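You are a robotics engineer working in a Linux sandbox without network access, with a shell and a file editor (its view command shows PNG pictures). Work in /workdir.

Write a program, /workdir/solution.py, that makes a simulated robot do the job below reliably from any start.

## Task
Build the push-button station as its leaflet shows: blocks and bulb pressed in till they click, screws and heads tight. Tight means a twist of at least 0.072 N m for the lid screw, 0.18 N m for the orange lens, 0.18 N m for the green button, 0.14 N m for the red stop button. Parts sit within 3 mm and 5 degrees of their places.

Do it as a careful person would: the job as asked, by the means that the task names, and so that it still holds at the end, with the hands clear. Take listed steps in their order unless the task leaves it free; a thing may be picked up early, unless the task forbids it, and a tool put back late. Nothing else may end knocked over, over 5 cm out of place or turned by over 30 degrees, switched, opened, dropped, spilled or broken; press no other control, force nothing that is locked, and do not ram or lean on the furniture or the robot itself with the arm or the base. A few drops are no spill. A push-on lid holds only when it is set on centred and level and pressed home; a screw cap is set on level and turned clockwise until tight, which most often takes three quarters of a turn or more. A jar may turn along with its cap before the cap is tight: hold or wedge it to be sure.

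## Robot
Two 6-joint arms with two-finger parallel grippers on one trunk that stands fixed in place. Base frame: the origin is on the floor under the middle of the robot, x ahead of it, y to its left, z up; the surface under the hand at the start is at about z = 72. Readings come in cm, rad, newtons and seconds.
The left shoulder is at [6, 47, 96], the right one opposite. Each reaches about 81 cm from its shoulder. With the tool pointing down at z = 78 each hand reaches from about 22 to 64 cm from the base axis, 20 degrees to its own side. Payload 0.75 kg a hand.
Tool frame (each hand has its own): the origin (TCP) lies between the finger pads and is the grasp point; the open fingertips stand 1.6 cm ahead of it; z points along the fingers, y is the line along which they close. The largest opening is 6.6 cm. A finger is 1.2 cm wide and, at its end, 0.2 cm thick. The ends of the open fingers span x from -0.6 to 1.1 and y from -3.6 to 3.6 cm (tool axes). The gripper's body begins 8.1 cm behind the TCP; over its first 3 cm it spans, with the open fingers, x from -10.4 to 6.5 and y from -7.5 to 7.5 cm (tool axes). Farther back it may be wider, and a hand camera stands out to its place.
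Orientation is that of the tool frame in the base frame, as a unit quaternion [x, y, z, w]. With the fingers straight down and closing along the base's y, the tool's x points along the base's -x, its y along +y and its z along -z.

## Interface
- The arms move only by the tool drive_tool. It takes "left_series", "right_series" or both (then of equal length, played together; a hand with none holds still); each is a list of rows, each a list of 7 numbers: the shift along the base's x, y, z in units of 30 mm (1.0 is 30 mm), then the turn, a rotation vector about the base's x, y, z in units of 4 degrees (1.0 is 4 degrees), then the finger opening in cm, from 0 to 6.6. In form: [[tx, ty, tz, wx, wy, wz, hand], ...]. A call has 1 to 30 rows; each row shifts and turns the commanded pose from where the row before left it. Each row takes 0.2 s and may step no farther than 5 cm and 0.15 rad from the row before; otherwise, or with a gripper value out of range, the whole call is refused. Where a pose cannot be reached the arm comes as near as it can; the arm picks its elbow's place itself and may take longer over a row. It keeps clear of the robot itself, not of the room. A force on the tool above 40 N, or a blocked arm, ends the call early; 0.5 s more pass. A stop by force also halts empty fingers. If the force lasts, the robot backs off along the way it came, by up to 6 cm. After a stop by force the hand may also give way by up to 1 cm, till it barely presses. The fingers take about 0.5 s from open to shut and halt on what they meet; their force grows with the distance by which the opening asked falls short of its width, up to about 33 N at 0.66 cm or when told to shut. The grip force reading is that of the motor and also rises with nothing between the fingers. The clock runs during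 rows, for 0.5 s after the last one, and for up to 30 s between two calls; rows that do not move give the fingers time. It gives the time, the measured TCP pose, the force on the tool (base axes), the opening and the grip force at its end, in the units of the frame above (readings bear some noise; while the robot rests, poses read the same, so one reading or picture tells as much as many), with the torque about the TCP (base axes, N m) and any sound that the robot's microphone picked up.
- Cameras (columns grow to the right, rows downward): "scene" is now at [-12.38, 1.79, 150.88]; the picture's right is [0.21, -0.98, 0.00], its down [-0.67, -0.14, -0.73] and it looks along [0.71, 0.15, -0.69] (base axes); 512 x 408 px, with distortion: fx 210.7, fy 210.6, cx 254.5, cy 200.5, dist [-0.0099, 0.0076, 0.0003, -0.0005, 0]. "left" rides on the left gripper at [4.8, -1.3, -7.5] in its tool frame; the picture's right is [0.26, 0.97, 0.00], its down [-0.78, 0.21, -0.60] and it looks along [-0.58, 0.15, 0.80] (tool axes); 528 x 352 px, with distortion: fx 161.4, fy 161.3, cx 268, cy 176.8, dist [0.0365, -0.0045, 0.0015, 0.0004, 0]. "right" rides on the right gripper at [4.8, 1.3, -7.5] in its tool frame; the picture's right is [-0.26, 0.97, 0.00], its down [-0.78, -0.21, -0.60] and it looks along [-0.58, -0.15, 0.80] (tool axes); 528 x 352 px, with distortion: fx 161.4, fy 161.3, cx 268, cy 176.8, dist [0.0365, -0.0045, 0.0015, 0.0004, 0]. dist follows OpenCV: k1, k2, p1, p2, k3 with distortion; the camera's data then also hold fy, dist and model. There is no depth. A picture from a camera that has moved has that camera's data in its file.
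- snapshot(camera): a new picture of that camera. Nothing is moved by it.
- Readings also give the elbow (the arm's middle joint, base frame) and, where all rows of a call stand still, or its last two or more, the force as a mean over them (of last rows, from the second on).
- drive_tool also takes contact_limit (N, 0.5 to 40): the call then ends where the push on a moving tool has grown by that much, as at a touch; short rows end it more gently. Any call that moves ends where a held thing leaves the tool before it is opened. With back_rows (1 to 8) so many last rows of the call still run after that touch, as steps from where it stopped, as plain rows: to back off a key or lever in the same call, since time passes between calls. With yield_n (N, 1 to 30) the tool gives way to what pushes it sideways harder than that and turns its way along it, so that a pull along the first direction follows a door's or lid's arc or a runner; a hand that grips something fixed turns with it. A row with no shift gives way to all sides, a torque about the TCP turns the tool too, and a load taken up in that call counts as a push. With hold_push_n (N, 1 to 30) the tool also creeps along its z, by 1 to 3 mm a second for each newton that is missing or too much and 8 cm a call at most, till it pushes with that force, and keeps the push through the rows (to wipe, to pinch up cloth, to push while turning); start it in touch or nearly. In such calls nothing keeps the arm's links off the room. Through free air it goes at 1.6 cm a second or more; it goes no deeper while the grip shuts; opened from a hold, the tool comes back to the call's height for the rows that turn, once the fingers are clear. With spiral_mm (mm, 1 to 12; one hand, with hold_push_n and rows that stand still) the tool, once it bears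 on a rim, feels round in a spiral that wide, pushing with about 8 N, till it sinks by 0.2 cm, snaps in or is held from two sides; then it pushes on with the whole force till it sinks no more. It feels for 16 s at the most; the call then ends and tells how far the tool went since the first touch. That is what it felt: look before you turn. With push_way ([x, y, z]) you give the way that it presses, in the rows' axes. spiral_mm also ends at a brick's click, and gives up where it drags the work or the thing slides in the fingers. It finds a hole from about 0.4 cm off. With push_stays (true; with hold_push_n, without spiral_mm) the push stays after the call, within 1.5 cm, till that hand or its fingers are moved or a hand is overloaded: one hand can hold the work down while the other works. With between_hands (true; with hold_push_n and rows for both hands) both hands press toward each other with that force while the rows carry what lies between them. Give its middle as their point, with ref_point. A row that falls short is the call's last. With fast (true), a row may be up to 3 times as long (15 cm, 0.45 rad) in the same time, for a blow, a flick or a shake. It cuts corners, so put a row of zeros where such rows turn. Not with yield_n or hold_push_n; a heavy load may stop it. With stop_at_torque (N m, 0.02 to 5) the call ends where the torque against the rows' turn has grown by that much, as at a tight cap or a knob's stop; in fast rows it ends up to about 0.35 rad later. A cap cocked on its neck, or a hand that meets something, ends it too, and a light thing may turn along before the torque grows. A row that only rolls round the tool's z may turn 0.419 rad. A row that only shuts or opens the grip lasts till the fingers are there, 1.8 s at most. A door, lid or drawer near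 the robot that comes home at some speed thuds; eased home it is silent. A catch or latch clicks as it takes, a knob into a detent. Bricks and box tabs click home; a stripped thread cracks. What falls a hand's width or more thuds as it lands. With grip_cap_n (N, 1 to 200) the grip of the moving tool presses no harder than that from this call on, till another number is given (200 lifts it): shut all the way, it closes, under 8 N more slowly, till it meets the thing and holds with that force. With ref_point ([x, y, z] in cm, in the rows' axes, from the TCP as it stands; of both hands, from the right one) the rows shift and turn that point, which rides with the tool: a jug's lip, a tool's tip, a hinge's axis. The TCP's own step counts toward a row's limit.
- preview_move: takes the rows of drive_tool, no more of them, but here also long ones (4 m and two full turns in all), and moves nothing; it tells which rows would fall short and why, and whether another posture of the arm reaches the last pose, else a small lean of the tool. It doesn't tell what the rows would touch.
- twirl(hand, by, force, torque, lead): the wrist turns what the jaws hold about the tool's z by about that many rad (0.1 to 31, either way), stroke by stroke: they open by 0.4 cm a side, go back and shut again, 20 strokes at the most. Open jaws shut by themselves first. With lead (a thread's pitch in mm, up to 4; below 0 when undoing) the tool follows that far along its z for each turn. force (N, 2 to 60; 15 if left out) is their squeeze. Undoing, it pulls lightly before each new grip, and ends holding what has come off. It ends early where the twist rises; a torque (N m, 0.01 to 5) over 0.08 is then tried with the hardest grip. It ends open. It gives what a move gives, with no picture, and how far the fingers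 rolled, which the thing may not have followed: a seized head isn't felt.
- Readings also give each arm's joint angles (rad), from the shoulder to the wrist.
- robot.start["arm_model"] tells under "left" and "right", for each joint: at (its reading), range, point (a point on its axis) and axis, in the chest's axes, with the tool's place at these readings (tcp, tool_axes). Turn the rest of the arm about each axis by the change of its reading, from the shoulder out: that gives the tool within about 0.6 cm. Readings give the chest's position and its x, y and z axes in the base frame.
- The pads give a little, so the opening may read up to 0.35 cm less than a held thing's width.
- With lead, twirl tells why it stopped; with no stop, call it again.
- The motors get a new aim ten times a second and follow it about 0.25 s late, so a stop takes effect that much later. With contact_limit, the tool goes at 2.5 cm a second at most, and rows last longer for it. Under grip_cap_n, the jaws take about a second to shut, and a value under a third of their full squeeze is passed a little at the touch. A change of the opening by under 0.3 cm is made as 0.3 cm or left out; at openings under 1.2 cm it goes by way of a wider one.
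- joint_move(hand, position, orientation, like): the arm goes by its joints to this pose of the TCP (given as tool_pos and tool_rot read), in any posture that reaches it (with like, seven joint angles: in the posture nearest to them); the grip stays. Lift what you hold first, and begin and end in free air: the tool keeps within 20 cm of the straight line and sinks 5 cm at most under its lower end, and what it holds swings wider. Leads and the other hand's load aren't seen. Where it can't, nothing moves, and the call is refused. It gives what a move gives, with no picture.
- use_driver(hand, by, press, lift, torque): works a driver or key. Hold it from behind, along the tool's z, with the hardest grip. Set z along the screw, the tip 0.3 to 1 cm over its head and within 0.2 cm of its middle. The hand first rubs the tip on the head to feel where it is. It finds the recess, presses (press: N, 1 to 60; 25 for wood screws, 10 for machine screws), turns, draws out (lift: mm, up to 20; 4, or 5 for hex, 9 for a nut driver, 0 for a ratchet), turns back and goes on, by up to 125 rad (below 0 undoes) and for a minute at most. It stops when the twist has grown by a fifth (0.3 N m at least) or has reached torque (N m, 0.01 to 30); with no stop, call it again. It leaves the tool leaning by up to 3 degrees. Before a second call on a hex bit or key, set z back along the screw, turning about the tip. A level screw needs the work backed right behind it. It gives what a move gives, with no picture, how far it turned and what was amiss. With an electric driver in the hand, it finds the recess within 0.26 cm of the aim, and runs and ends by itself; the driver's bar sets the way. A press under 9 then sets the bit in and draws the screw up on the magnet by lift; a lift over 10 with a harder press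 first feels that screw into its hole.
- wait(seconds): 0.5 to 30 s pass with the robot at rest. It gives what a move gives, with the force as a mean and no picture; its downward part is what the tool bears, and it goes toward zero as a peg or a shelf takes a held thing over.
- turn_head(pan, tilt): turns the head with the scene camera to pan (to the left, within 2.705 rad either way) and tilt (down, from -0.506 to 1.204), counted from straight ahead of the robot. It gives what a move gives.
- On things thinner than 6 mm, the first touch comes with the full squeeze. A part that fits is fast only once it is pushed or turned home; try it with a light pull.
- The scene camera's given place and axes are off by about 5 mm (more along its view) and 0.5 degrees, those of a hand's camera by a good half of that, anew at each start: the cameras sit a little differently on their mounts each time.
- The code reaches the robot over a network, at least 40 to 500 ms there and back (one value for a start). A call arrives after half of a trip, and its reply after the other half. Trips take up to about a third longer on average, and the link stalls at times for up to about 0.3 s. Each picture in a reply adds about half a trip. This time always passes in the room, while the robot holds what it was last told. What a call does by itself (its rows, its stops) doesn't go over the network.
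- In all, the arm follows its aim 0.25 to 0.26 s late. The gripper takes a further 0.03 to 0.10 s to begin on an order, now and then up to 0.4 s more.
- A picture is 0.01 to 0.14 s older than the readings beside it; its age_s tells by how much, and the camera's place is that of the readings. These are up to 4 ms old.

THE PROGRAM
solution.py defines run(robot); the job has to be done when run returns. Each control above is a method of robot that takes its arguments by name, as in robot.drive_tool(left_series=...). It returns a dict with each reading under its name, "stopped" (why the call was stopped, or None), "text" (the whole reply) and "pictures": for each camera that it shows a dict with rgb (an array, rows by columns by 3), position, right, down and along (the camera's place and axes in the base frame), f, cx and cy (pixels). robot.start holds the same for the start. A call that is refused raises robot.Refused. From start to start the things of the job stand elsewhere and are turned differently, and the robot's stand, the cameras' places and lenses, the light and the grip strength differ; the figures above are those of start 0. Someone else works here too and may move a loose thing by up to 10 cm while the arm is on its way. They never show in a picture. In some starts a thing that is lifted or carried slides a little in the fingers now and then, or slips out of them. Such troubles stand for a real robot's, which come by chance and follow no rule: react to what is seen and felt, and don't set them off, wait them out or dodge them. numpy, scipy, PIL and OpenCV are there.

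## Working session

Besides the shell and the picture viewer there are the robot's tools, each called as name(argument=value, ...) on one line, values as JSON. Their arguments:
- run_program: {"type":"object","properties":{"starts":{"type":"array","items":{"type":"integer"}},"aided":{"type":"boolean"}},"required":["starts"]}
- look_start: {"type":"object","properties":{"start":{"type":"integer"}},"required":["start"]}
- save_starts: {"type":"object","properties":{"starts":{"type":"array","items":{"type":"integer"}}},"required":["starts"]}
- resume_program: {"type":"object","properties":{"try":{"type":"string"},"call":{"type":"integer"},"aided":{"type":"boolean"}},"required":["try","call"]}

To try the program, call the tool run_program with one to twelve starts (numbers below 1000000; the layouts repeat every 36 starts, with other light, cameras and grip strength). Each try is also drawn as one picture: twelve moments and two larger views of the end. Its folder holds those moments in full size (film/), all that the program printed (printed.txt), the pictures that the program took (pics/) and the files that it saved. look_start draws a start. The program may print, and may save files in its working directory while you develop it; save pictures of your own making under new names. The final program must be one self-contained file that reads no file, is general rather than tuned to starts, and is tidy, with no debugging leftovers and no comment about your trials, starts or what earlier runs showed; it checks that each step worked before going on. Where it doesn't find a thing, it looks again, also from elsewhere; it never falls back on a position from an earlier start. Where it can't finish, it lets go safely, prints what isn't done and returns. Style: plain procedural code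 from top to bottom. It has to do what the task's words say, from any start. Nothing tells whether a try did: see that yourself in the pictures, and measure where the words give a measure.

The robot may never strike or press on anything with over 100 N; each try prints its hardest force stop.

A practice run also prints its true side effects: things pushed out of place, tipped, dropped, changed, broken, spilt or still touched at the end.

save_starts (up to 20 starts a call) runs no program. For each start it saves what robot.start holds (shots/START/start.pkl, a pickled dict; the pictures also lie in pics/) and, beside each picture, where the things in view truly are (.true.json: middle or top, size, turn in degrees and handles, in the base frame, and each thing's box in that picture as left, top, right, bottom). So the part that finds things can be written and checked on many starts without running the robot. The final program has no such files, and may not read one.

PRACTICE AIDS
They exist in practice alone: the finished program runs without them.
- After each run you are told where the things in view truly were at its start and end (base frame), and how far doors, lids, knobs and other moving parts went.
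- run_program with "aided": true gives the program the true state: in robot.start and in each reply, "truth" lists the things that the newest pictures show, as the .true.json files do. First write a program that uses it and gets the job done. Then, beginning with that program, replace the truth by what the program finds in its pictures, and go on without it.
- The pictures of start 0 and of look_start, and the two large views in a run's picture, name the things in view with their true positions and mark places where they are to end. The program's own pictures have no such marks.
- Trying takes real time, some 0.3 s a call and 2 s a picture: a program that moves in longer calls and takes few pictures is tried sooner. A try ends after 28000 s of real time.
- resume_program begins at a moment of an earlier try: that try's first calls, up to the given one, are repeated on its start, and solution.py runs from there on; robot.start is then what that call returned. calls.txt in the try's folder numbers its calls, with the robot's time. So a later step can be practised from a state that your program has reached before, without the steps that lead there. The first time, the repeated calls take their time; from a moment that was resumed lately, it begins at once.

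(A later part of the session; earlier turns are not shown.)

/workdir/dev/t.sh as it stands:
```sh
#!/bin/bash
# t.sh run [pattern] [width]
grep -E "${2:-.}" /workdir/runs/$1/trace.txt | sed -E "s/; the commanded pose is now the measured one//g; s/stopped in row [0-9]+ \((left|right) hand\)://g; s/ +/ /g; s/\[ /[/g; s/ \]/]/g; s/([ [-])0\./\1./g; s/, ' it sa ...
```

```bash
cd /workdir; cat dev/d1.py; for r in 035_start15 035_start9 036_start9 036_start12; do echo == $r; dev/t.sh $r "seton|pressed|turned|slant" 200 | head -24; done
```

```text
import sys,re,numpy as np
np.set_printoptions(precision=2,suppress=True)
for run in sys.argv[1:]:
    print('==',run); prev={}
    for l in open(f'/workdir/runs/{run}/trace.txt'):
        vs=[np.array(m.split(),float) for m in re.findall(r'\[([-\d\. e]+)\]',l.split(']',1)[1])]
        if ' seton ' in l: so=vs
        elif ' pressed ' in l: pr=vs
        elif ' swung ' in l: print('   swing')
        elif 'SETBACK' in l: print(l.strip())
        elif ' turned ' in l and 'screw' in l:
            w=l.split(); m=re.search(r'\(([\d.]+), (-?[\d.]+)\)',l); z,y=(float(m[1]),float(m[2])) if m else (0,0)
            d=(prev.get(w[3],0)-y+15)%360-15; prev[w[3]]=y
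            print(w[0][1:],w[3][0],'on',so[0],'tip',so[2],'pr',pr[0][:2],'F%.0f'%pr[1][2],'end',vs[1],'F%.0f'%vs[0][2],'stop',w[6],'z',z,'turn %.0f'%d)
== 035_start15
[429 788s] slant [.002 .863 .] [-.766 -.002 -.642] [13.341 -.03 11.422] 3.22
[441 812s] slant [-.003 .014 .] [.038 -.006 -.999] [.243 .057 17.001] 3.12
[454 838s] seton [.047 -.039 .356] [.6 -.6 4.8] [.228 .115 17.007]
[455 840s] pressed [.225 .016 .308] [.5 1.2 11.6]
[458 849s] turned right screw .101 inf .03 [1.9 .4 10.3] [.155 .037 .13] [(77.9, 57.0)]
[459 851s] slant [-.007 .013 .] [.039 -.01 -.999] [.228 .115 17.007] 3.12
[471 876s] seton [.079 -.022 .273] [-.7 .3 5.4] [.195 .088 16.94]
[472 877s] pressed [.252 .065 .269] [.2 .4 9.6]
[475 887s] turned right screw .101 inf .06 [.8 -.4 12.2] [.153 .04 .198] [(77.9, 123.0)]
[476 888s] slant [-.005 .012 .] [.043 -.007 -.999] [.195 .088 16.94] 3.12
[488 913s] seton [.099 .143 .358] [1.3 .1 8.4] [.138 .137 16.997]
[489 914s] pressed [.212 .205 .36] [1.4 .3 11.7]
[492 924s] turned right screw .101 inf .01 [1.8 .3 8.4] [.473 .226 .323] [(77.9, 41.0)]
[493 925s] slant [-.008 .008 .] [.044 -.011 -.999] [.138 .137 16.997] 3.12
[506 951s] seton [.127 -.05 .136] [-.2 -1.3 4.5] [-.064 .138 16.967]
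[507 953s] pressed [.375 .048 .147] [-.2 1.1 11.]
[510 963s] turned right screw .101 inf .06 [-2.3 -1.3 8.5] [-.085 -.252 -.034] [(77.8, 145.0)]
[511 965s] slant [-.008 -.004 .] [.057 -.011 -.998] [-.064 .138 16.967] 3.12
[525 993s] seton [.121 .039 .142] [-.8 -.1 2.3] [.268 .203 16.926]
[526 995s] pressed [.235 .027 .068] [.5 .3 11.6]
[529 1006s] turned right screw .101 inf .05 [1.5 .4 9.9] [.076 -.009 -.082] [(77.7, 235.0)]
[530 1008s] slant [-.012 .016 .] [.037 -.015 -.999] [.268 .203 16.926] 3.12
[543 1033s] seton [-.001 -.036 .053] [.6 -.5 4.5] [.41 .156 16.871]
[544 1035s] pressed [.145 .021 .053] [.5 -.5 9.7]
== 035_start9
[464 793s] slant [-.009 .871 .] [-.769 -.012 -.639] [13.45 .132 11.33] 3.22
[475 814s] slant [.007 .026 .] [.025 .007 -1.] [.441 -.115 17.058] 3.1
[486 829s] slant [-.001 .016 .] [.035 -.003 -.999] [.266 .02 17.092] 3.1
[496 852s] seton [.036 .045 .732] [-.8 .3 6.2] [.232 .079 17.066]
[497 854s] pressed [.096 .048 .711] [-1.3 -2.2 13.2]
[500 865s] turned right screw .101 inf .03 [1.4 1.1 10.3] [.134 -.069 .181] [(78.0, 68.0)]
[501 866s] slant [-.005 .014 .] [.038 -.007 -.999] [.232 .079 17.066] 3.1
[515 896s] seton [.046 -.029 .365] [.3 .3 1.3] [.306 .064 17.075]
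[516 897s] pressed [.103 -.081 .255] [-.7 .7 9.3]
[519 907s] turned right screw .101 inf .08 [.3 .6 6.1] [.088 -.06 .107] [(77.9, 152.0)]
[520 908s] slant [-.004 .018 .] [.034 -.006 -.999] [.306 .064 17.075] 3.1
[533 934s] seton [.127 .052 .349] [. .7 1.4] [.456 .052 17.084]
[534 935s] pressed [.101 -.107 .211] [-.2 -.5 9.4]
[537 946s] turned right screw .101 inf .01 [.5 .4 7.6] [.089 -.209 .032] [(77.8, 241.0)]
[538 947s] slant [-.003 .027 .] [.024 -.006 -1.] [.456 .052 17.084] 3.1
[553 977s] seton [.038 -.123 .132] [.1 .6 4.7] [.659 -.005 17.061]
[554 978s] pressed [.038 -.123 .132] [.3 -.4 6.]
[557 989s] turned right screw .101 inf .03 [.4 .4 9.8] [.052 -.171 -.012] [(77.8, -29.0)]
[558 990s] slant [. .039 .] [.013 -.002 -1.] [.659 -.005 17.061] 3.1
[568 1013s] seton [.083 .092 .704] [-.2 -.9 -.9] [.794 -.047 17.06]
[569 1014s] pressed [-.043 -.119 .157] [2.3 .7 1.7]
[572 1024s] turned right screw .101 inf .06 [2.5 .7 3.7] [.154 .049 -.055] [(77.7, 70.0)]
[573 1026s] slant [.003 .046 .] [.004 .001 -1.] [.794 -.047 17.06] 3.1
[592 1063s] seton [.117 .186 .226] [-.5 .7 6.6] [.806 -.08 17.065]
== 036_start9
[499 857s] slant [-.016 .873 .] [-.772 -.019 -.635] [13.512 .251 11.319] 3.22
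[512 879s] slant [-.104 .549 .] [-.558 -.103 -.824] [9.201 1.742 14.977] 3.14
[526 899s] slant [-.1 .392 .] [-.429 -.102 -.898] [6.798 1.741 16.375] 3.14
[538 915s] slant [-.068 -.052 .] [.016 -.059 -.998] [-.938 1.233 17.956] 3.12
[551 930s] slant [-.098 .43 .] [-.508 -.1 -.856] [7.441 1.692 16.166] 3.12
[565 950s] slant [-.05 -.097 .] [.015 -.057 -.998] [-1.731 .888 17.826] 3.12
[579 968s] slant [-.061 -1.052 .072] [.109 -.085 -.99] [-3.364 1.411 17.719] 3.12
[591 988s] slant [-.004 .529 .005] [-.996 -.007 -.085] [17.125 .107 3.023] 3.12
[605 1014s] slant [.001 -.071 -.001] [-.72 -.001 -.694] [12.474 -.031 12.22] 3.1
[617 1035s] slant [.008 .009 -.009] [-.774 .01 -.634] [13.331 -.203 11.113] 3.1
[647 1088s] slant [.037 .88 .] [-.776 .029 -.63] [13.59 -.568 11.226] 3.17
[659 1112s] slant [-.003 .008 .] [.05 -.004 -.999] [.14 .051 17.125] 3.1
[669 1131s] seton [.154 .1 .531] [.1 .5 7.5] [.153 .067 17.123]
[673 1136s] pressed [.37 .24 .504] [.59 .33 10.01]
[676 1145s] turned right screw .101 inf -.01 [.2 .4 7.2] [.503 .273 .508] [(78.0, -6.0)]
[677 1146s] slant [-.004 .009 .] [.049 -.006 -.999] [.153 .067 17.123] 3.1
[689 1170s] seton [.184 -.03 .339] [1.8 .1 7.4] [-.012 .09 17.119]
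[693 1174s] pressed [.448 .083 .321] [.52 .5 10.7]
[696 1184s] turned right screw .101 inf .04 [-1.2 -.5 9.3] [.221 -.181 .131] [(77.9, 61.0)]
[697 1185s] slant [-.005 -.001 .] [.059 -.007 -.998] [-.012 .09 17.119] 3.1
[710 1210s] seton [.1 -.089 .27] [.3 .4 5.4] [.218 -.04 17.041]
[714 1215s] pressed [.215 -.038 .254] [-.23 -.32 10.2]
[717 1227s] turned right screw .101 inf .03 [. .3 12.1] [.26 .1 .092] [(77.9, 151.0)]
[718 1228s] slant [.002 .013 .] [.045 .001 -.999] [.218 -.04 17.041] 3.12
== 036_start12
[440 830s] slant [-.027 .874 .] [-.764 -.029 -.644] [13.504 .411 11.294] 3.2
[451 852s] slant [.006 .124 .] [-.063 .003 -.998] [2.115 -.101 17.019] 3.13
[462 868s] slant [.001 .011 .] [.06 -.001 -.998] [.189 -.025 16.996] 3.13
[474 896s] seton [.05 -.136 .424] [.2 1.2 7.] [.146 .085 17.006]
[478 902s] pressed [.227 -.09 .411] [-.61 -.43 9.43]
[481 912s] turned right screw .101 inf .01 [-.9 . 6.] [.18 .021 .239] [(77.9, 58.0)]
[482 914s] slant [-.005 .009 .] [.062 -.008 -.998] [.146 .085 17.006] 3.13
[494 940s] seton [.199 .067 .573] [.1 .3 6.9] [.13 .144 17.006]
[498 946s] pressed [.3 .061 .567] [.87 .23 9.43]
[501 955s] turned right screw .101 inf .04 [1.9 . 3.1] [.199 .019 .298] [(77.9, 52.0)]
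[502 957s] slant [-.008 .008 .] [.064 -.011 -.998] [.13 .144 17.006] 3.1
[514 984s] seton [.096 .11 .539] [.6 -.3 9.4] [.15 .208 17.014]
[518 990s] pressed [.353 .196 .541] [-.49 -.12 8.77]
[521 1000s] turned right screw .101 inf .05 [.9 .2 9.] [.676 -.054 .481] []
[522 1001s] slant [-.012 .009 .] [.063 -.015 -.998] [.15 .208 17.014] 3.1
[534 1027s] seton [.158 -.025 .349] [1.6 .2 9.2] [-.088 .16 17.215]
[538 1033s] pressed [.542 .069 .308] [-.13 -.47 9.67]
[541 1042s] turned right screw .101 inf .03 [-2.5 -.3 6.3] [.187 -.199 .067] [(77.9, 53.0)]
[542 1044s] slant [-.009 -.005 .] [.078 -.011 -.997] [-.088 .16 17.215] 3.1
[553 1069s] seton [.138 .126 .548] [1.8 -.2 7.5] [-.14 .096 17.094]
[557 1075s] pressed [.379 .245 .511] [.61 -.02 9.05]
[560 1084s] turned right screw .101 inf .01 [-.5 -.3 8.1] [.248 .022 .367] [(77.8, 178.0)]
[561 1086s] slant [-.006 -.008 .] [.081 -.006 -.997] [-.14 .096 17.094] 3.1
[574 1114s] seton [.086 -.066 .28] [2. .1 7.3] [-.523 -.124 16.977]
```

```bash
cd /workdir; grep -l twirl runs/*/trace.txt runs/*/calls.txt 2>/dev/null; grep -h "turned" runs/02[5-9]*/trace.txt | grep screw | head -50 | sed -E "s/ +/ /g" | cut -c1-170
```

```text
runs/023_start0/trace.txt
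runs/023_start13/trace.txt
runs/023_start7/trace.txt
runs/023_start0/calls.txt
runs/023_start13/calls.txt
runs/023_start7/calls.txt
[315 556s] turned right screw 0.058 5.592 False 0.05 [0.1 1. 3.2] 0.78 [(77.9, 54.0)]
[327 583s] turned right screw 0.058 5.592 False 0.01 [ 0.3 -1. 0.1] 0.78 [(77.9, 95.0)]
[341 612s] turned right screw 0.058 2.515 True -0.04 [-0.3 0.2 2.3] 0.78 [(77.8, -46.0)]
[355 634s] turned right screw 0.07 1.598 False 0.06 [ 0.2 0.4 10.6] 0.78 [(77.8, 223.0)]
[369 659s] turned right screw 0.09 1.595 False 0.07 [ 1.4 -1.7 7.6] 0.78 [(77.8, 131.0)]
[381 679s] turned right screw 0.11 1.594 False 0.04 [ 0.7 -0.9 1.5] 0.78 [(77.8, 40.0)]
[393 698s] turned right screw 0.11 2.986 False 0.08 [ 0.5 -3.5 1.2] 0.78 [(77.7, 228.0)]
[406 720s] turned right screw 0.14 2.987 False 0.04 [ 0.4 -1.4 3.2] 0.79 [(77.7, 57.0)]
[418 740s] turned right screw 0.18 2.981 False 0.08 [-1.1 0.5 2.2] 0.79 [(77.7, 16.0)]
[430 762s] turned right screw 0.09 1.365 True -0.06 [-1. 1.2 1.1] 0.78 [(77.7, 13.0)]
[389 792s] turned right screw 0.058 0.793 True -0.06 [0.1 0.2 1.6] 0.79 [(78.0, -75.0)]
[401 814s] turned right screw 0.07 1.593 False 0.04 [-1.9 1.8 5.4] 0.77 [(78.0, 193.0)]
[414 839s] turned right screw 0.09 1.585 False 0.05 [-1.7 0.4 5.7] 0.77 [(78.0, 102.0)]
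[426 862s] turned right screw 0.11 1.59 False 0.07 [ 1.1 -1.1 6. ] 0.77 [(77.9, 12.0)]
[438 885s] turned right screw 0.11 2.988 False 0.04 [-1.9 2.1 1.7] 0.77 [(77.9, 203.0)]
[450 907s] turned right screw 0.14 2.988 False -0.01 [-1.7 1.2 5.9] 0.79 [(77.9, 32.0)]
[465 937s] turned right screw 0.18 2.987 False 0.05 [-1.2 -0.2 5.5] 0.79 [(77.8, 220.0)]
[476 958s] turned right screw 0.09 1.59 False 0.03 [-1.1 -1.5 6. ] 0.79 [(77.8, 129.0)]
[250 475s] turned right screw 0.058 1.267 True -0.06 [-1. 0.9 -1.7] 0.77 [(78.0, -56.0)]
[263 498s] turned right screw 0.07 1.583 False 0.07 [ 0.4 -1.2 3.4] 0.77 [(78.0, 212.0)]
[276 522s] turned right screw 0.09 1.583 False 0.07 [-0.2 -0.4 6.6] 0.77 [(78.0, 120.0)]
[288 546s] turned right screw 0.11 1.588 False 0.06 [ 0.1 -2.3 1.9] 0.77 [(77.9, 28.0)]
[303 573s] turned right screw 0.11 2.981 False 0.05 [-0.5 -2.6 9.2] 0.77 [(77.9, 219.0)]
[315 594s] turned right screw 0.14 2.983 False 0.1 [ 1.8 -0.8 7.1] 0.8 [(77.9, 47.0)]
[328 617s] turned right screw 0.18 2.981 False 0.06 [ 1.3 -3.2 8.9] 0.8 [(77.8, 235.0)]
[340 638s] turned right screw 0.09 1.587 False 0.08 [ 1.3 -2. 6.4] 0.8 [(77.8, 143.0)]
[249 449s] turned right screw 0.058 5.601 False 0.03 [-0.2 -1. 1.9] 0.79 [(77.9, 67.0)]
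[265 482s] turned right screw 0.058 1.435 True -0.05 [-0.9 -0.9 -1.6] 0.79 [(77.9, -14.0)]
[278 502s] turned right screw 0.07 1.582 False 0.07 [1.7 0.9 8.7] 0.79 [(77.9, 255.0)]
[290 522s] turned right screw 0.09 1.591 False 0.03 [ 1.5 -0.5 7. ] 0.79 [(77.9, 164.0)]
[303 545s] turned right screw 0.11 1.587 False 0.04 [ 1. -1.1 8.1] 0.79 [(77.9, 72.0)]
[315 564s] turned right screw 0.11 2.99 False 0.06 [ 0.8 -3. 2. ] 0.79 [(77.8, 261.0)]
[327 583s] turned right screw 0.14 2.98 False 0.05 [-1.2 -2.3 2.7] 0.79 [(77.8, 90.0)]
[339 603s] turned right screw 0.18 2.988 False 0.05 [ 0.2 -0.5 0.2] 0.79 [(77.7, -82.0)]
[350 622s] turned right screw 0.09 1.592 False 0.05 [ 0.5 -1.7 7.4] 0.78 [(77.7, 185.0)]
[358 633s] turned right screw 0.058 5.58 False 0.04 [0.4 1. 2.4] 0.77 [(78.4, 56.0)]
[372 667s] turned right screw 0.058 5.59 False 0.07 [-2.5 -3.5 3.6] 0.77 [(77.9, 100.0)]
[389 708s] turned right screw 0.058 5.586 False 0.1 [-1.7 -2.7 7.4] 0.77 [(77.9, 143.0)]
[404 744s] turned right screw 0.058 5.59 False 0.06 [0.7 0.8 6.3] 0.77 [(77.8, 184.0)]
[417 778s] turned right screw 0.058 5.585 False 0.02 [-2.3 -2.9 0.6] 0.77 [(77.7, 227.0)]
[434 816s] turned right screw 0.058 4.065 True -0.1 [-0.6 0.6 3.1] 0.77 [(77.7, 62.0)]
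[450 840s] turned right screw 0.07 0.281 True -0.08 [0.5 1.5 3.1] 0.72 [(77.7, 61.0)]
[465 861s] turned right screw 0.09 0.523 True -0.04 [0. 0.6 2.5] 0.77 [(77.7, 61.0)]
[479 883s] turned right screw 0.11 1.599 False 0.11 [-1.2 -1.1 5.1] 0.79 [(77.7, 58.0)]
[493 908s] turned right screw 0.11 2.986 False 0.06 [ 1.1 -0.7 9.2] 0.77 [(77.7, 56.0)]
[508 938s] turned right screw 0.14 2.981 False 0.06 [ 0.1 -0.8 2.1] 0.74 [(77.7, 55.0)]
[520 960s] turned right screw 0.18 2.987 False 0.12 [-0.7 -2.3 4.2] 0.74 [(77.7, 53.0)]
[532 982s] turned right screw 0.09 1.6 False 0.06 [-2.2 -4.7 2.4] 0.79 [(77.7, 50.0)]
```

```bash
cd /workdir; dev/t.sh 036_start9 "." 190 | awk -F'[][ ]' '$2>=481 && $2<=660' | head -70; cat src/27_parts*; cat dev/m.py
```

```text
[486 832s] inspect screwdriver .393 [50.596 -19.54 74.061]
[486 832s] drivergrip 1.04 .867
[489 842s] hover .742 [-.12 -.048 -.021 -.003 .004 .002]
[497 856s] grip 3.22 3.27 [-.008 -.039 -.065 -.001 -.003 -.002]
[499 857s] hand .568 [.01 -.068 .147 -.003 .009 .022] 3.22
[499 857s] slant [-.016 .873 .] [-.772 -.019 -.635] [13.512 .251 11.319] 3.22
[510 877s] swung [-2.08 -1.17 -.96] [-.402 -.099 -.878 -.009 .018 -.002]
[512 879s] hand .325 [.068 .143 .207 -.075 .627 .01] 3.14
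[512 879s] slant [-.104 .549 .] [-.558 -.103 -.824] [9.201 1.742 14.977] 3.14
[524 897s] swung [-1.76 -1.05 -.83] [-.433 -.159 -.949 -.013 .017 -.005]
[526 899s] hand .33 [.393 .138 .107 -.077 .461 .014] 3.14
[526 899s] slant [-.1 .392 .] [-.429 -.102 -.898] [6.798 1.741 16.375] 3.14
[536 914s] swung [-2.56 -1.6 -.74] [-.225 -.269 -.911 -.013 .016 .001]
[538 915s] hand .242 [.053 .287 .308 -.042 -.01 -.019] 3.12
[538 915s] slant [-.068 -.052 .] [.016 -.059 -.998] [-.938 1.233 17.956] 3.12
[549 929s] swung [1.95 1.63 -1.19] [-.409 -.244 -.721 -.009 .014 -.002]
[551 930s] hand .331 [-.378 -.082 .037 -.126 .528 .046] 3.12
[551 930s] slant [-.098 .43 .] [-.508 -.1 -.856] [7.441 1.692 16.166] 3.12
[563 949s] swung [-1.91 -1.02 -.74] [-.326 -.318 -.865 -.012 .018 -.006]
[565 950s] hand .223 [.063 .019 .202 -.026 -.057 -.006] 3.12
[565 950s] slant [-.05 -.097 .] [.015 -.057 -.998] [-1.731 .888 17.826] 3.12
[575 963s] swung [2.09 1.58 -1.26] [-.208 -.206 -.695 -.008 .015 .001]
[577 965s] hand .249 [.066 .203 .508 -.099 .011 -.018] 3.12
[577 965s] SETBACK the screwdriver did not turn in the fingers
[579 968s] hand .234 [-.177 -.1 -.335 .008 -.192 -.007] 3.12
[579 968s] slant [-.061 -1.052 .072] [.109 -.085 -.99] [-3.364 1.411 17.719] 3.12
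[589 986s] swung [1.24 -.03 2.05] [-.132 -.282 -.975 -.014 .014 -.005]
[591 988s] hand .48 [-.001 .031 -.826 -.01 .579 .015] 3.12
[591 988s] slant [-.004 .529 .005] [-.996 -.007 -.085] [17.125 .107 3.023] 3.12
[603 1013s] swung [-.23 1.4 6.08] [.066 .037 .101 .006 -.004 .003]
[605 1014s] hand .538 [.589 -.031 -.821 -.032 -.143 -.014] 3.1
[605 1014s] slant [.001 -.071 -.001] [-.72 -.001 -.694] [12.474 -.031 12.22] 3.1
[615 1033s] swung [1.11 1.83 3.91] [-.265 -.084 -1.034 -.012 .003 .003]
[617 1035s] hand .529 [-.042 .02 -.093 -.006 .009 -.028] 3.1
[617 1035s] slant [.008 .009 -.009] [-.774 .01 -.634] [13.331 -.203 11.113] 3.1
[619 1041s] hand .601 [-.024 -.023 .118 .002 .029 .013] 3.1
[635 1067s] inspect screwdriver .448 [50.281 -19.444 74.002]
[635 1067s] drivergrip 1.041 .867
[638 1077s] hover .733 [.194 -.061 -.014 -.006 . -.016]
[645 1087s] grip 3.17 3.27 [.239 -.024 -.14 . -.007 -.003]
[647 1088s] hand .59 [-.004 -.111 .223 .024 .017 -.017] 3.17
[647 1088s] slant [.037 .88 .] [-.776 .029 -.63] [13.59 -.568 11.226] 3.17
[657 1110s] swung [-1.36 -.72 7.39] [-.1 .03 -.207 .001 -.001 -.004]
[659 1112s] hand .478 [.658 .063 -.388 -.005 -.055 -.033] 3.1
[659 1112s] slant [-.003 .008 .] [.05 -.004 -.999] [.14 .051 17.125] 3.1
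# ---------------------------------------------------------------- the parts

def kind(shape, tinted, rests, turns, entry, proud, grips, steady=2, bites=(0.5, 0.28)):
    """A kind of part.

    tinted: how many of its solids carry its colour. rests: the sides that it can rest on, each as its own upward
    direction; it may be put down on the first steady ones. turns: in how many turns it looks the same.
    entry: how high over its place it meets the rim. proud: how high it may stand before it is pressed or screwed home.
    grips: for each the middle, the closing axis, the width and a cost. bites: how far the fingertips reach past that middle.
    """
    corners = np.vstack([corners for corners, _ in shape["solids"]])
    middle = (corners.min(0) + corners.max(0)) / 2
    return {"shape": shape, "paint": [(solid[0], k < tinted) for k, solid in enumerate(shape["solids"])],
            "rests": unit(rests), "steady": steady, "turns": turns, "entry": entry, "proud": proud, "grips": grips,
            "corners": corners, "middle": middle, "radius": np.linalg.norm(corners - middle, axis=1).max(),
            "bites": bites, "creep": 0.11, "lying height": 0.55 * np.ptp(corners, axis=0).min()}


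def block_kind(shape, height):
    grips = [((0, 0, 2.8), X, 1.78, 0), ((0, 0, 2.3), Y, 1.78, 0), ((0, 0, 1.2), Y, 1.78, 0.2), ((0, 0, 1.2), X, 3.78, 0.2),
             ((1.55, 0, 1.07), Z, 2.14, 0.8), ((0, 0, height / 2), Z, height, 0.5)]
    for side in (1, -1):
        diagonals = [((1.89, 0, 0), (-1.89, 0, 2.14)), ((1.89, 0, 0), (-0.89, 0, TOWER_TOP)), ((1.89, 0.89, 1.2), (-1.89, -0.89, 1.2))]
        grips += [((a + b) / 2, unit(a - b), np.linalg.norm(a - b) - 0.1, 3) for a, b in np.multiply(diagonals, (side, 1, 1))]
    return kind(shape, 2, [Z, Y, X], 2, 0.43, 0.24, grips)


def head_kind(shape, tinted, height, width, lean):
    head = kind(shape, tinted, [Z, X + lean * Z, -Z], ROUND, 0.8, 0.45, [((0, 0, height), Y, width, 0)])
    head["paint"].append((np.c_[circle(0, 0, 1.05, 12), np.zeros(12)], True))
    return head


ROUND = 24
LAMP, SWITCH = block_kind(LAMP_BLOCK, TOWER_TOP), block_kind(SWITCH_BLOCK, 3.78)
PILOT_BULB = kind(BULB, 1, [X, Z], ROUND, 0.85, 0.66, [((0, 0, 1.75), Y, 1.18, 0)], 1)
COVER = kind(LID, 1, [Z], 1, 0.39, 0.05, [((0, 0, 3.6), axis, 2.18, 0) for axis in (X, Y)])
LID_SCREW = kind(SCREW, 2, [X + 0.055 * Z], ROUND, SHANK, 0.8, [((0, 0, 3.8), Y, 0.86, 0), ((0.18, 0, 3.62), Y, 0.86, 1)])
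LEGEND = kind(PLATE, 12, [Z, X, -Z - 0.2 * X], 1, 0.98, 0.1,
              [((-2.33, 0, 0.7), Y, 3.06, 0), ((-2.33, 0, 0.2), Y, 3.06, 0.2)]
              + [((-2.33, y, 0.8), X, 1.13, 0.5 + abs(y)) for y in (-1, 0, 1)])
GREY_LEGEND = {**LEGEND, "paint": LEGEND["paint"] + [(np.c_[rectangle((-2.7, -1.95), (-1.4, 1.4)), [0.85] * 4], False)]}
FACE = CASE_TOP + LID_TOP

KIT = {
    "white lamp block": {**LAMP, "colour": "white", "place": (0, PITCH, SEAT_FLOOR)},
    "green switch block": {**SWITCH, "colour": "green", "place": (0, 0, SEAT_FLOOR)},
    "red switch block": {**SWITCH, "colour": "red", "place": (0, -PITCH, SEAT_FLOOR)},
    "bulb": {**PILOT_BULB, "colour": "cream", "place": (0, PITCH, SEAT_FLOOR + TOWER_TOP - 0.85)},
    "lid": {**COVER, "colour": "yellow", "place": (0, 0, CASE_TOP)},
    "right screw": {**LID_SCREW, "colour": "steel", "place": (0, -SCREW_SPAN, FACE - SHANK)},
    "left screw": {**LID_SCREW, "colour": "steel", "place": (0, SCREW_SPAN, FACE - SHANK)},
    "black plate": {**GREY_LEGEND, "colour": "black", "place": (0, 0, FACE)},
    "white plate": {**GREY_LEGEND, "colour": "white", "place": (0, PITCH, FACE)},
    "red plate": {**LEGEND, "colour": "red", "place": (0, -PITCH, FACE)},
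    "green button": {**head_kind(GREEN_BUTTON, 2, 0.9, 3.0, 0), "colour": "green", "place": (0, 0, FACE + RING)},
    "orange lens": {**head_kind(LENS, 1, 1.2, 2.96, 0), "colour": "orange", "place": (0, PITCH, FACE + RING)},
    "red stop button": {**head_kind(STOP_BUTTON, 1, 2.1, 3.76, 0.23), "colour": "red", "place": (0, -PITCH, FACE + RING)},
}
DRIVER = kind(SCREWDRIVER, 2, [X + 0.059 * Z], ROUND, 0.3, 0, [((0, 0, 17), Y, 3.27, 0)], bites=(1.2,))
PARTS = {**KIT, "screwdriver": {**DRIVER, "colour": "red", "creep": 0.25}}
SCREWS = ["right screw", "left screw"]
USUAL_SPOTS = {"right screw": SCREW_HOLES, "left screw": SCREW_HOLES, "screwdriver": [(9, -24.5, 1.2)]}
SNAPS = ["white lamp block", "green switch block", "red switch block", "bulb"]

# For the heads: the twist that is asked for, the height of the fingertips over the foot, and the width there.
HEADS = {"green button": (0.18, 0.95, 3.0), "orange lens": (0.18, 1.0, 2.96), "red stop button": (0.14, 1.85, 3.76)}
SCREW_TWIST = 0.072

STATION = {"shape": join(CASE, *[moved(part["shape"], shift(part["place"])) for part in KIT.values()]),
           "bites": (0.5, 0.28), "grips": [((0, y, 2.6), X, 5.8, 0) for y in (-7, 7)]}
import sys,glob,cv2,numpy as np
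from base import grid
run=sys.argv[1]; lo,hi=int(sys.argv[2]),int(sys.argv[3]); tags=sys.argv[4].split(',') if len(sys.argv)>4 and sys.argv[4] else None; sz=int(sys.argv[5]) if len(sys.argv)>5 else 300
fs=[f for f in sorted(glob.glob(f'/workdir/runs/{run}/dbg/*.png')) if lo<=int(f.split('/')[-1][:4])<=hi and (not tags or f.split('_')[-1][:-4] in tags)]
grid([cv2.resize(cv2.imread(f),(sz,sz),interpolation=cv2.INTER_AREA) for f in fs[:30]],min(len(fs),1500//sz))
```

```bash
cd /workdir/dev; python m.py 036_start9 497 660 hand 300; sed -n '499,512p' ../runs/036_start9/calls.txt | cut -c1-220
```

```text
499 856.9 s snapshot
500 863.0 s drive_tool
501 865.2 s drive_tool
502 866.0 s drive_tool
503 866.9 s drive_tool
504 867.7 s drive_tool
505 868.5 s drive_tool
506 869.4 s drive_tool
507 870.2 s drive_tool
508 871.2 s drive_tool
509 876.1 s drive_tool
510 877.2 s drive_tool
511 878.8 s drive_tool
512 879.0 s snapshot
```

View /workdir/v/a.png

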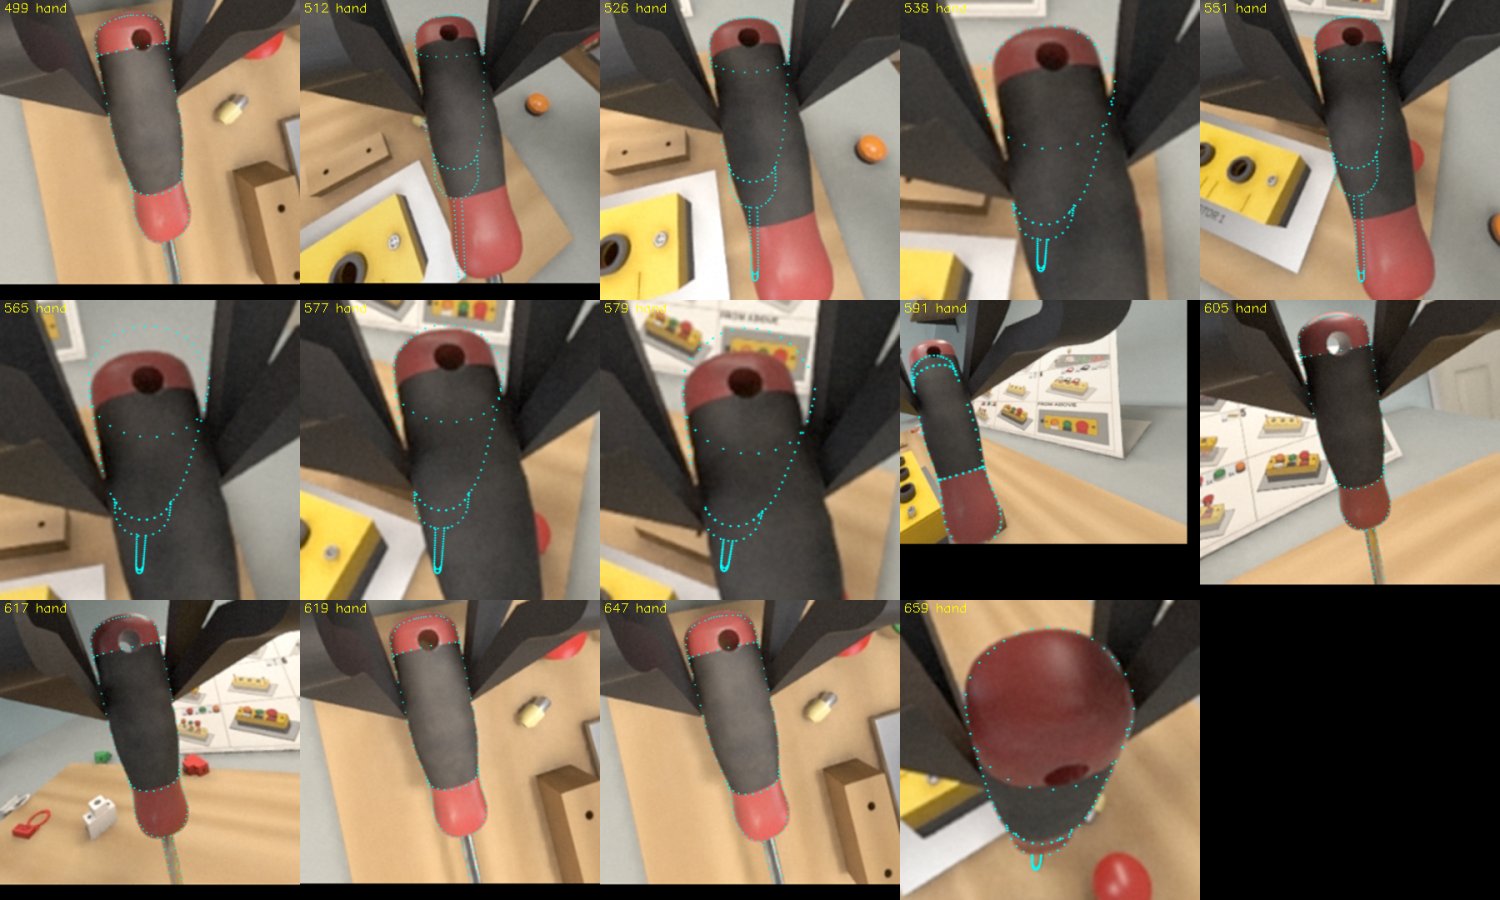

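```bash
cd /workdir; ls src_old /tmp/src_0* runs/023_start0 runs/023_start7; grep -n "0.072" -r src_old /tmp/src_035 dev/*.py | head; dev/t.sh 023_start7 "." 170 | tail -42 | head -30
```

```text
/tmp/src_025:
00_head.py
10_geometry.py
20_shapes.py
25_kit.py
27_parts.py
30_vision.py
40_arm.py
45_room.py
50_survey.py
60_finding.py
70_planning.py
80_handling.py
85_fitting.py
86_tightening.py
87_station.py

/tmp/src_030:
00_head.py
10_geometry.py
20_shapes.py
25_kit.py
27_parts.py
30_vision.py
40_arm.py
45_room.py
50_survey.py
60_finding.py
70_planning.py
80_handling.py
85_fitting.py
86_tightening.py
87_station.py
90_run.py

/tmp/src_033:
00_head.py
10_geometry.py
20_shapes.py
25_kit.py
27_parts.py
30_vision.py
40_arm.py
45_room.py
50_survey.py
60_finding.py
70_planning.py
80_handling.py
85_fitting.py
86_tightening.py
87_station.py
88_driver.py
90_run.py

/tmp/src_035:
00_head.py
10_geometry.py
20_shapes.py
25_kit.py
27_parts.py
30_vision.py
40_arm.py
45_room.py
50_survey.py
60_finding.py
70_planning.py
80_handling.py
85_fitting.py
86_tightening.py
87_station.py
88_driver.py
90_run.py

/tmp/src_036:
00_head.py
10_geometry.py
20_shapes.py
25_kit.py
27_parts.py
30_vision.py
40_arm.py
45_room.py
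50_survey.py
60_finding.py
70_planning.py
80_handling.py
85_fitting.py
86_tightening.py
87_station.py
88_driver.py
90_run.py

runs/023_start0:
calls.txt
ck
dbg
film.png
printed.txt
solution.py
trace.txt

runs/023_start7:
calls.txt
ck
dbg
film.png
printed.txt
solution.py
trace.txt

src_old:
/tmp/src_035/27_parts.py:68:SCREW_TWIST = 0.072
[217 460s] hand .62 .62 [.003 -.013 -.006 -.014 -.007 -.002] 3.0
[217 460s] CHECKPOINT held cpu 25 real 448
[219 464s] hand .593 .593 [.066 -.002 .219 .012 .054 .002] 2.98
[219 464s] station .869 [-.028 .033 .089 -.009 .004 -.007]
[221 467s] hand .564 .564 [-.009 -.002 .025 -.003 -.001 .] 2.98
[221 467s] station .805 [.01 .006 .069 -.008 .004 .]
[229 479s] lower [0 0] [-.014 .036 -.072] .915 [.027 -.111 .065 -.011 -.004 .001] [1. -1.9 9.8]
[234 484s] settle .15 [-2.1 2.4 .9]
[243 497s] check black plate [np.float64(0.59), np.float64(0.58), np.float64(0.59)] [-.009 -.08 -.095 -.022 .005 -.]
[243 497s] CHECKPOINT black plate cpu 27 real 490
[250 515s] inspect green button .675 [29.916 -29.771 73.932]
[250 515s] PLAN green button right True .231 3.0 [-.285 .19 -.94] [.325 .106 -.94]
[252 518s] hover .754 [-.033 .068 -.005 .005 .001 -.]
[257 526s] down [-.058 -.06 -.117 .002 -.002 .]
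[259 529s] grip 2.85 3.0 [-.075 -.063 -.154 .003 -. -.]
[261 531s] hand .708 .708 [-.045 -.025 .067 -.008 -.005 -.002] 2.85
[261 531s] CHECKPOINT held cpu 28 real 511
[263 537s] hand .703 .703 [-.001 -.001 -.002 .005 -.005 .002] 2.85
[263 537s] station .755 [.026 -.026 .085 -.003 .013 .002]
[268 547s] hand .709 .709 [-.015 -.006 .023 -. -.004 -.003] 2.85
[268 547s] station .669 [.016 .003 .103 -.005 .015 -.001]
[274 557s] lower [0 0] [.02 .009 .029] .185 [.099 .123 .615 .006 -.006 .013] [.7 . 2.]
[276 567s] it sank and bears again, or is held from two sides ['the right tool went since the first touch: [-.23, -.58, -.53]'
[276 567s] felt .664 [.069 -.016 .136 -.002 -.011 .01] [-.2 -.36 4.03]
[282 572s] settle .154 [-1.8 -4.4 2.]
[291 586s] check green button [np.float64(0.64), np.float64(0.64), np.float64(0.64)] [-.029 -.124 .277 .008 -.019 .019]
[291 586s] CHECKPOINT green button cpu 29 real 598
[294 596s] station .704 [-.098 -.02 .053 -.009 .015 -.002]
[295 596s] seen .746 [('black legend plate', [37.8, 3.9, 79.7], -87.0, 0), ('green button', [38.4, 3.9, 80.7], 33.0, 0)] .178 [-.094 -.278 6.798] -.037 -.01 [-3.1 4.1 -.3
[301 606s] before .618 [('black legend plate', [37.8, 3.9, 79.7], -87.0, 0), ('green button', [38.4, 3.9, 80.7], 33.0, 0)] .232 [.002 .161 2.395] -.042 .04 [-.6 .7 .5] 3.
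```

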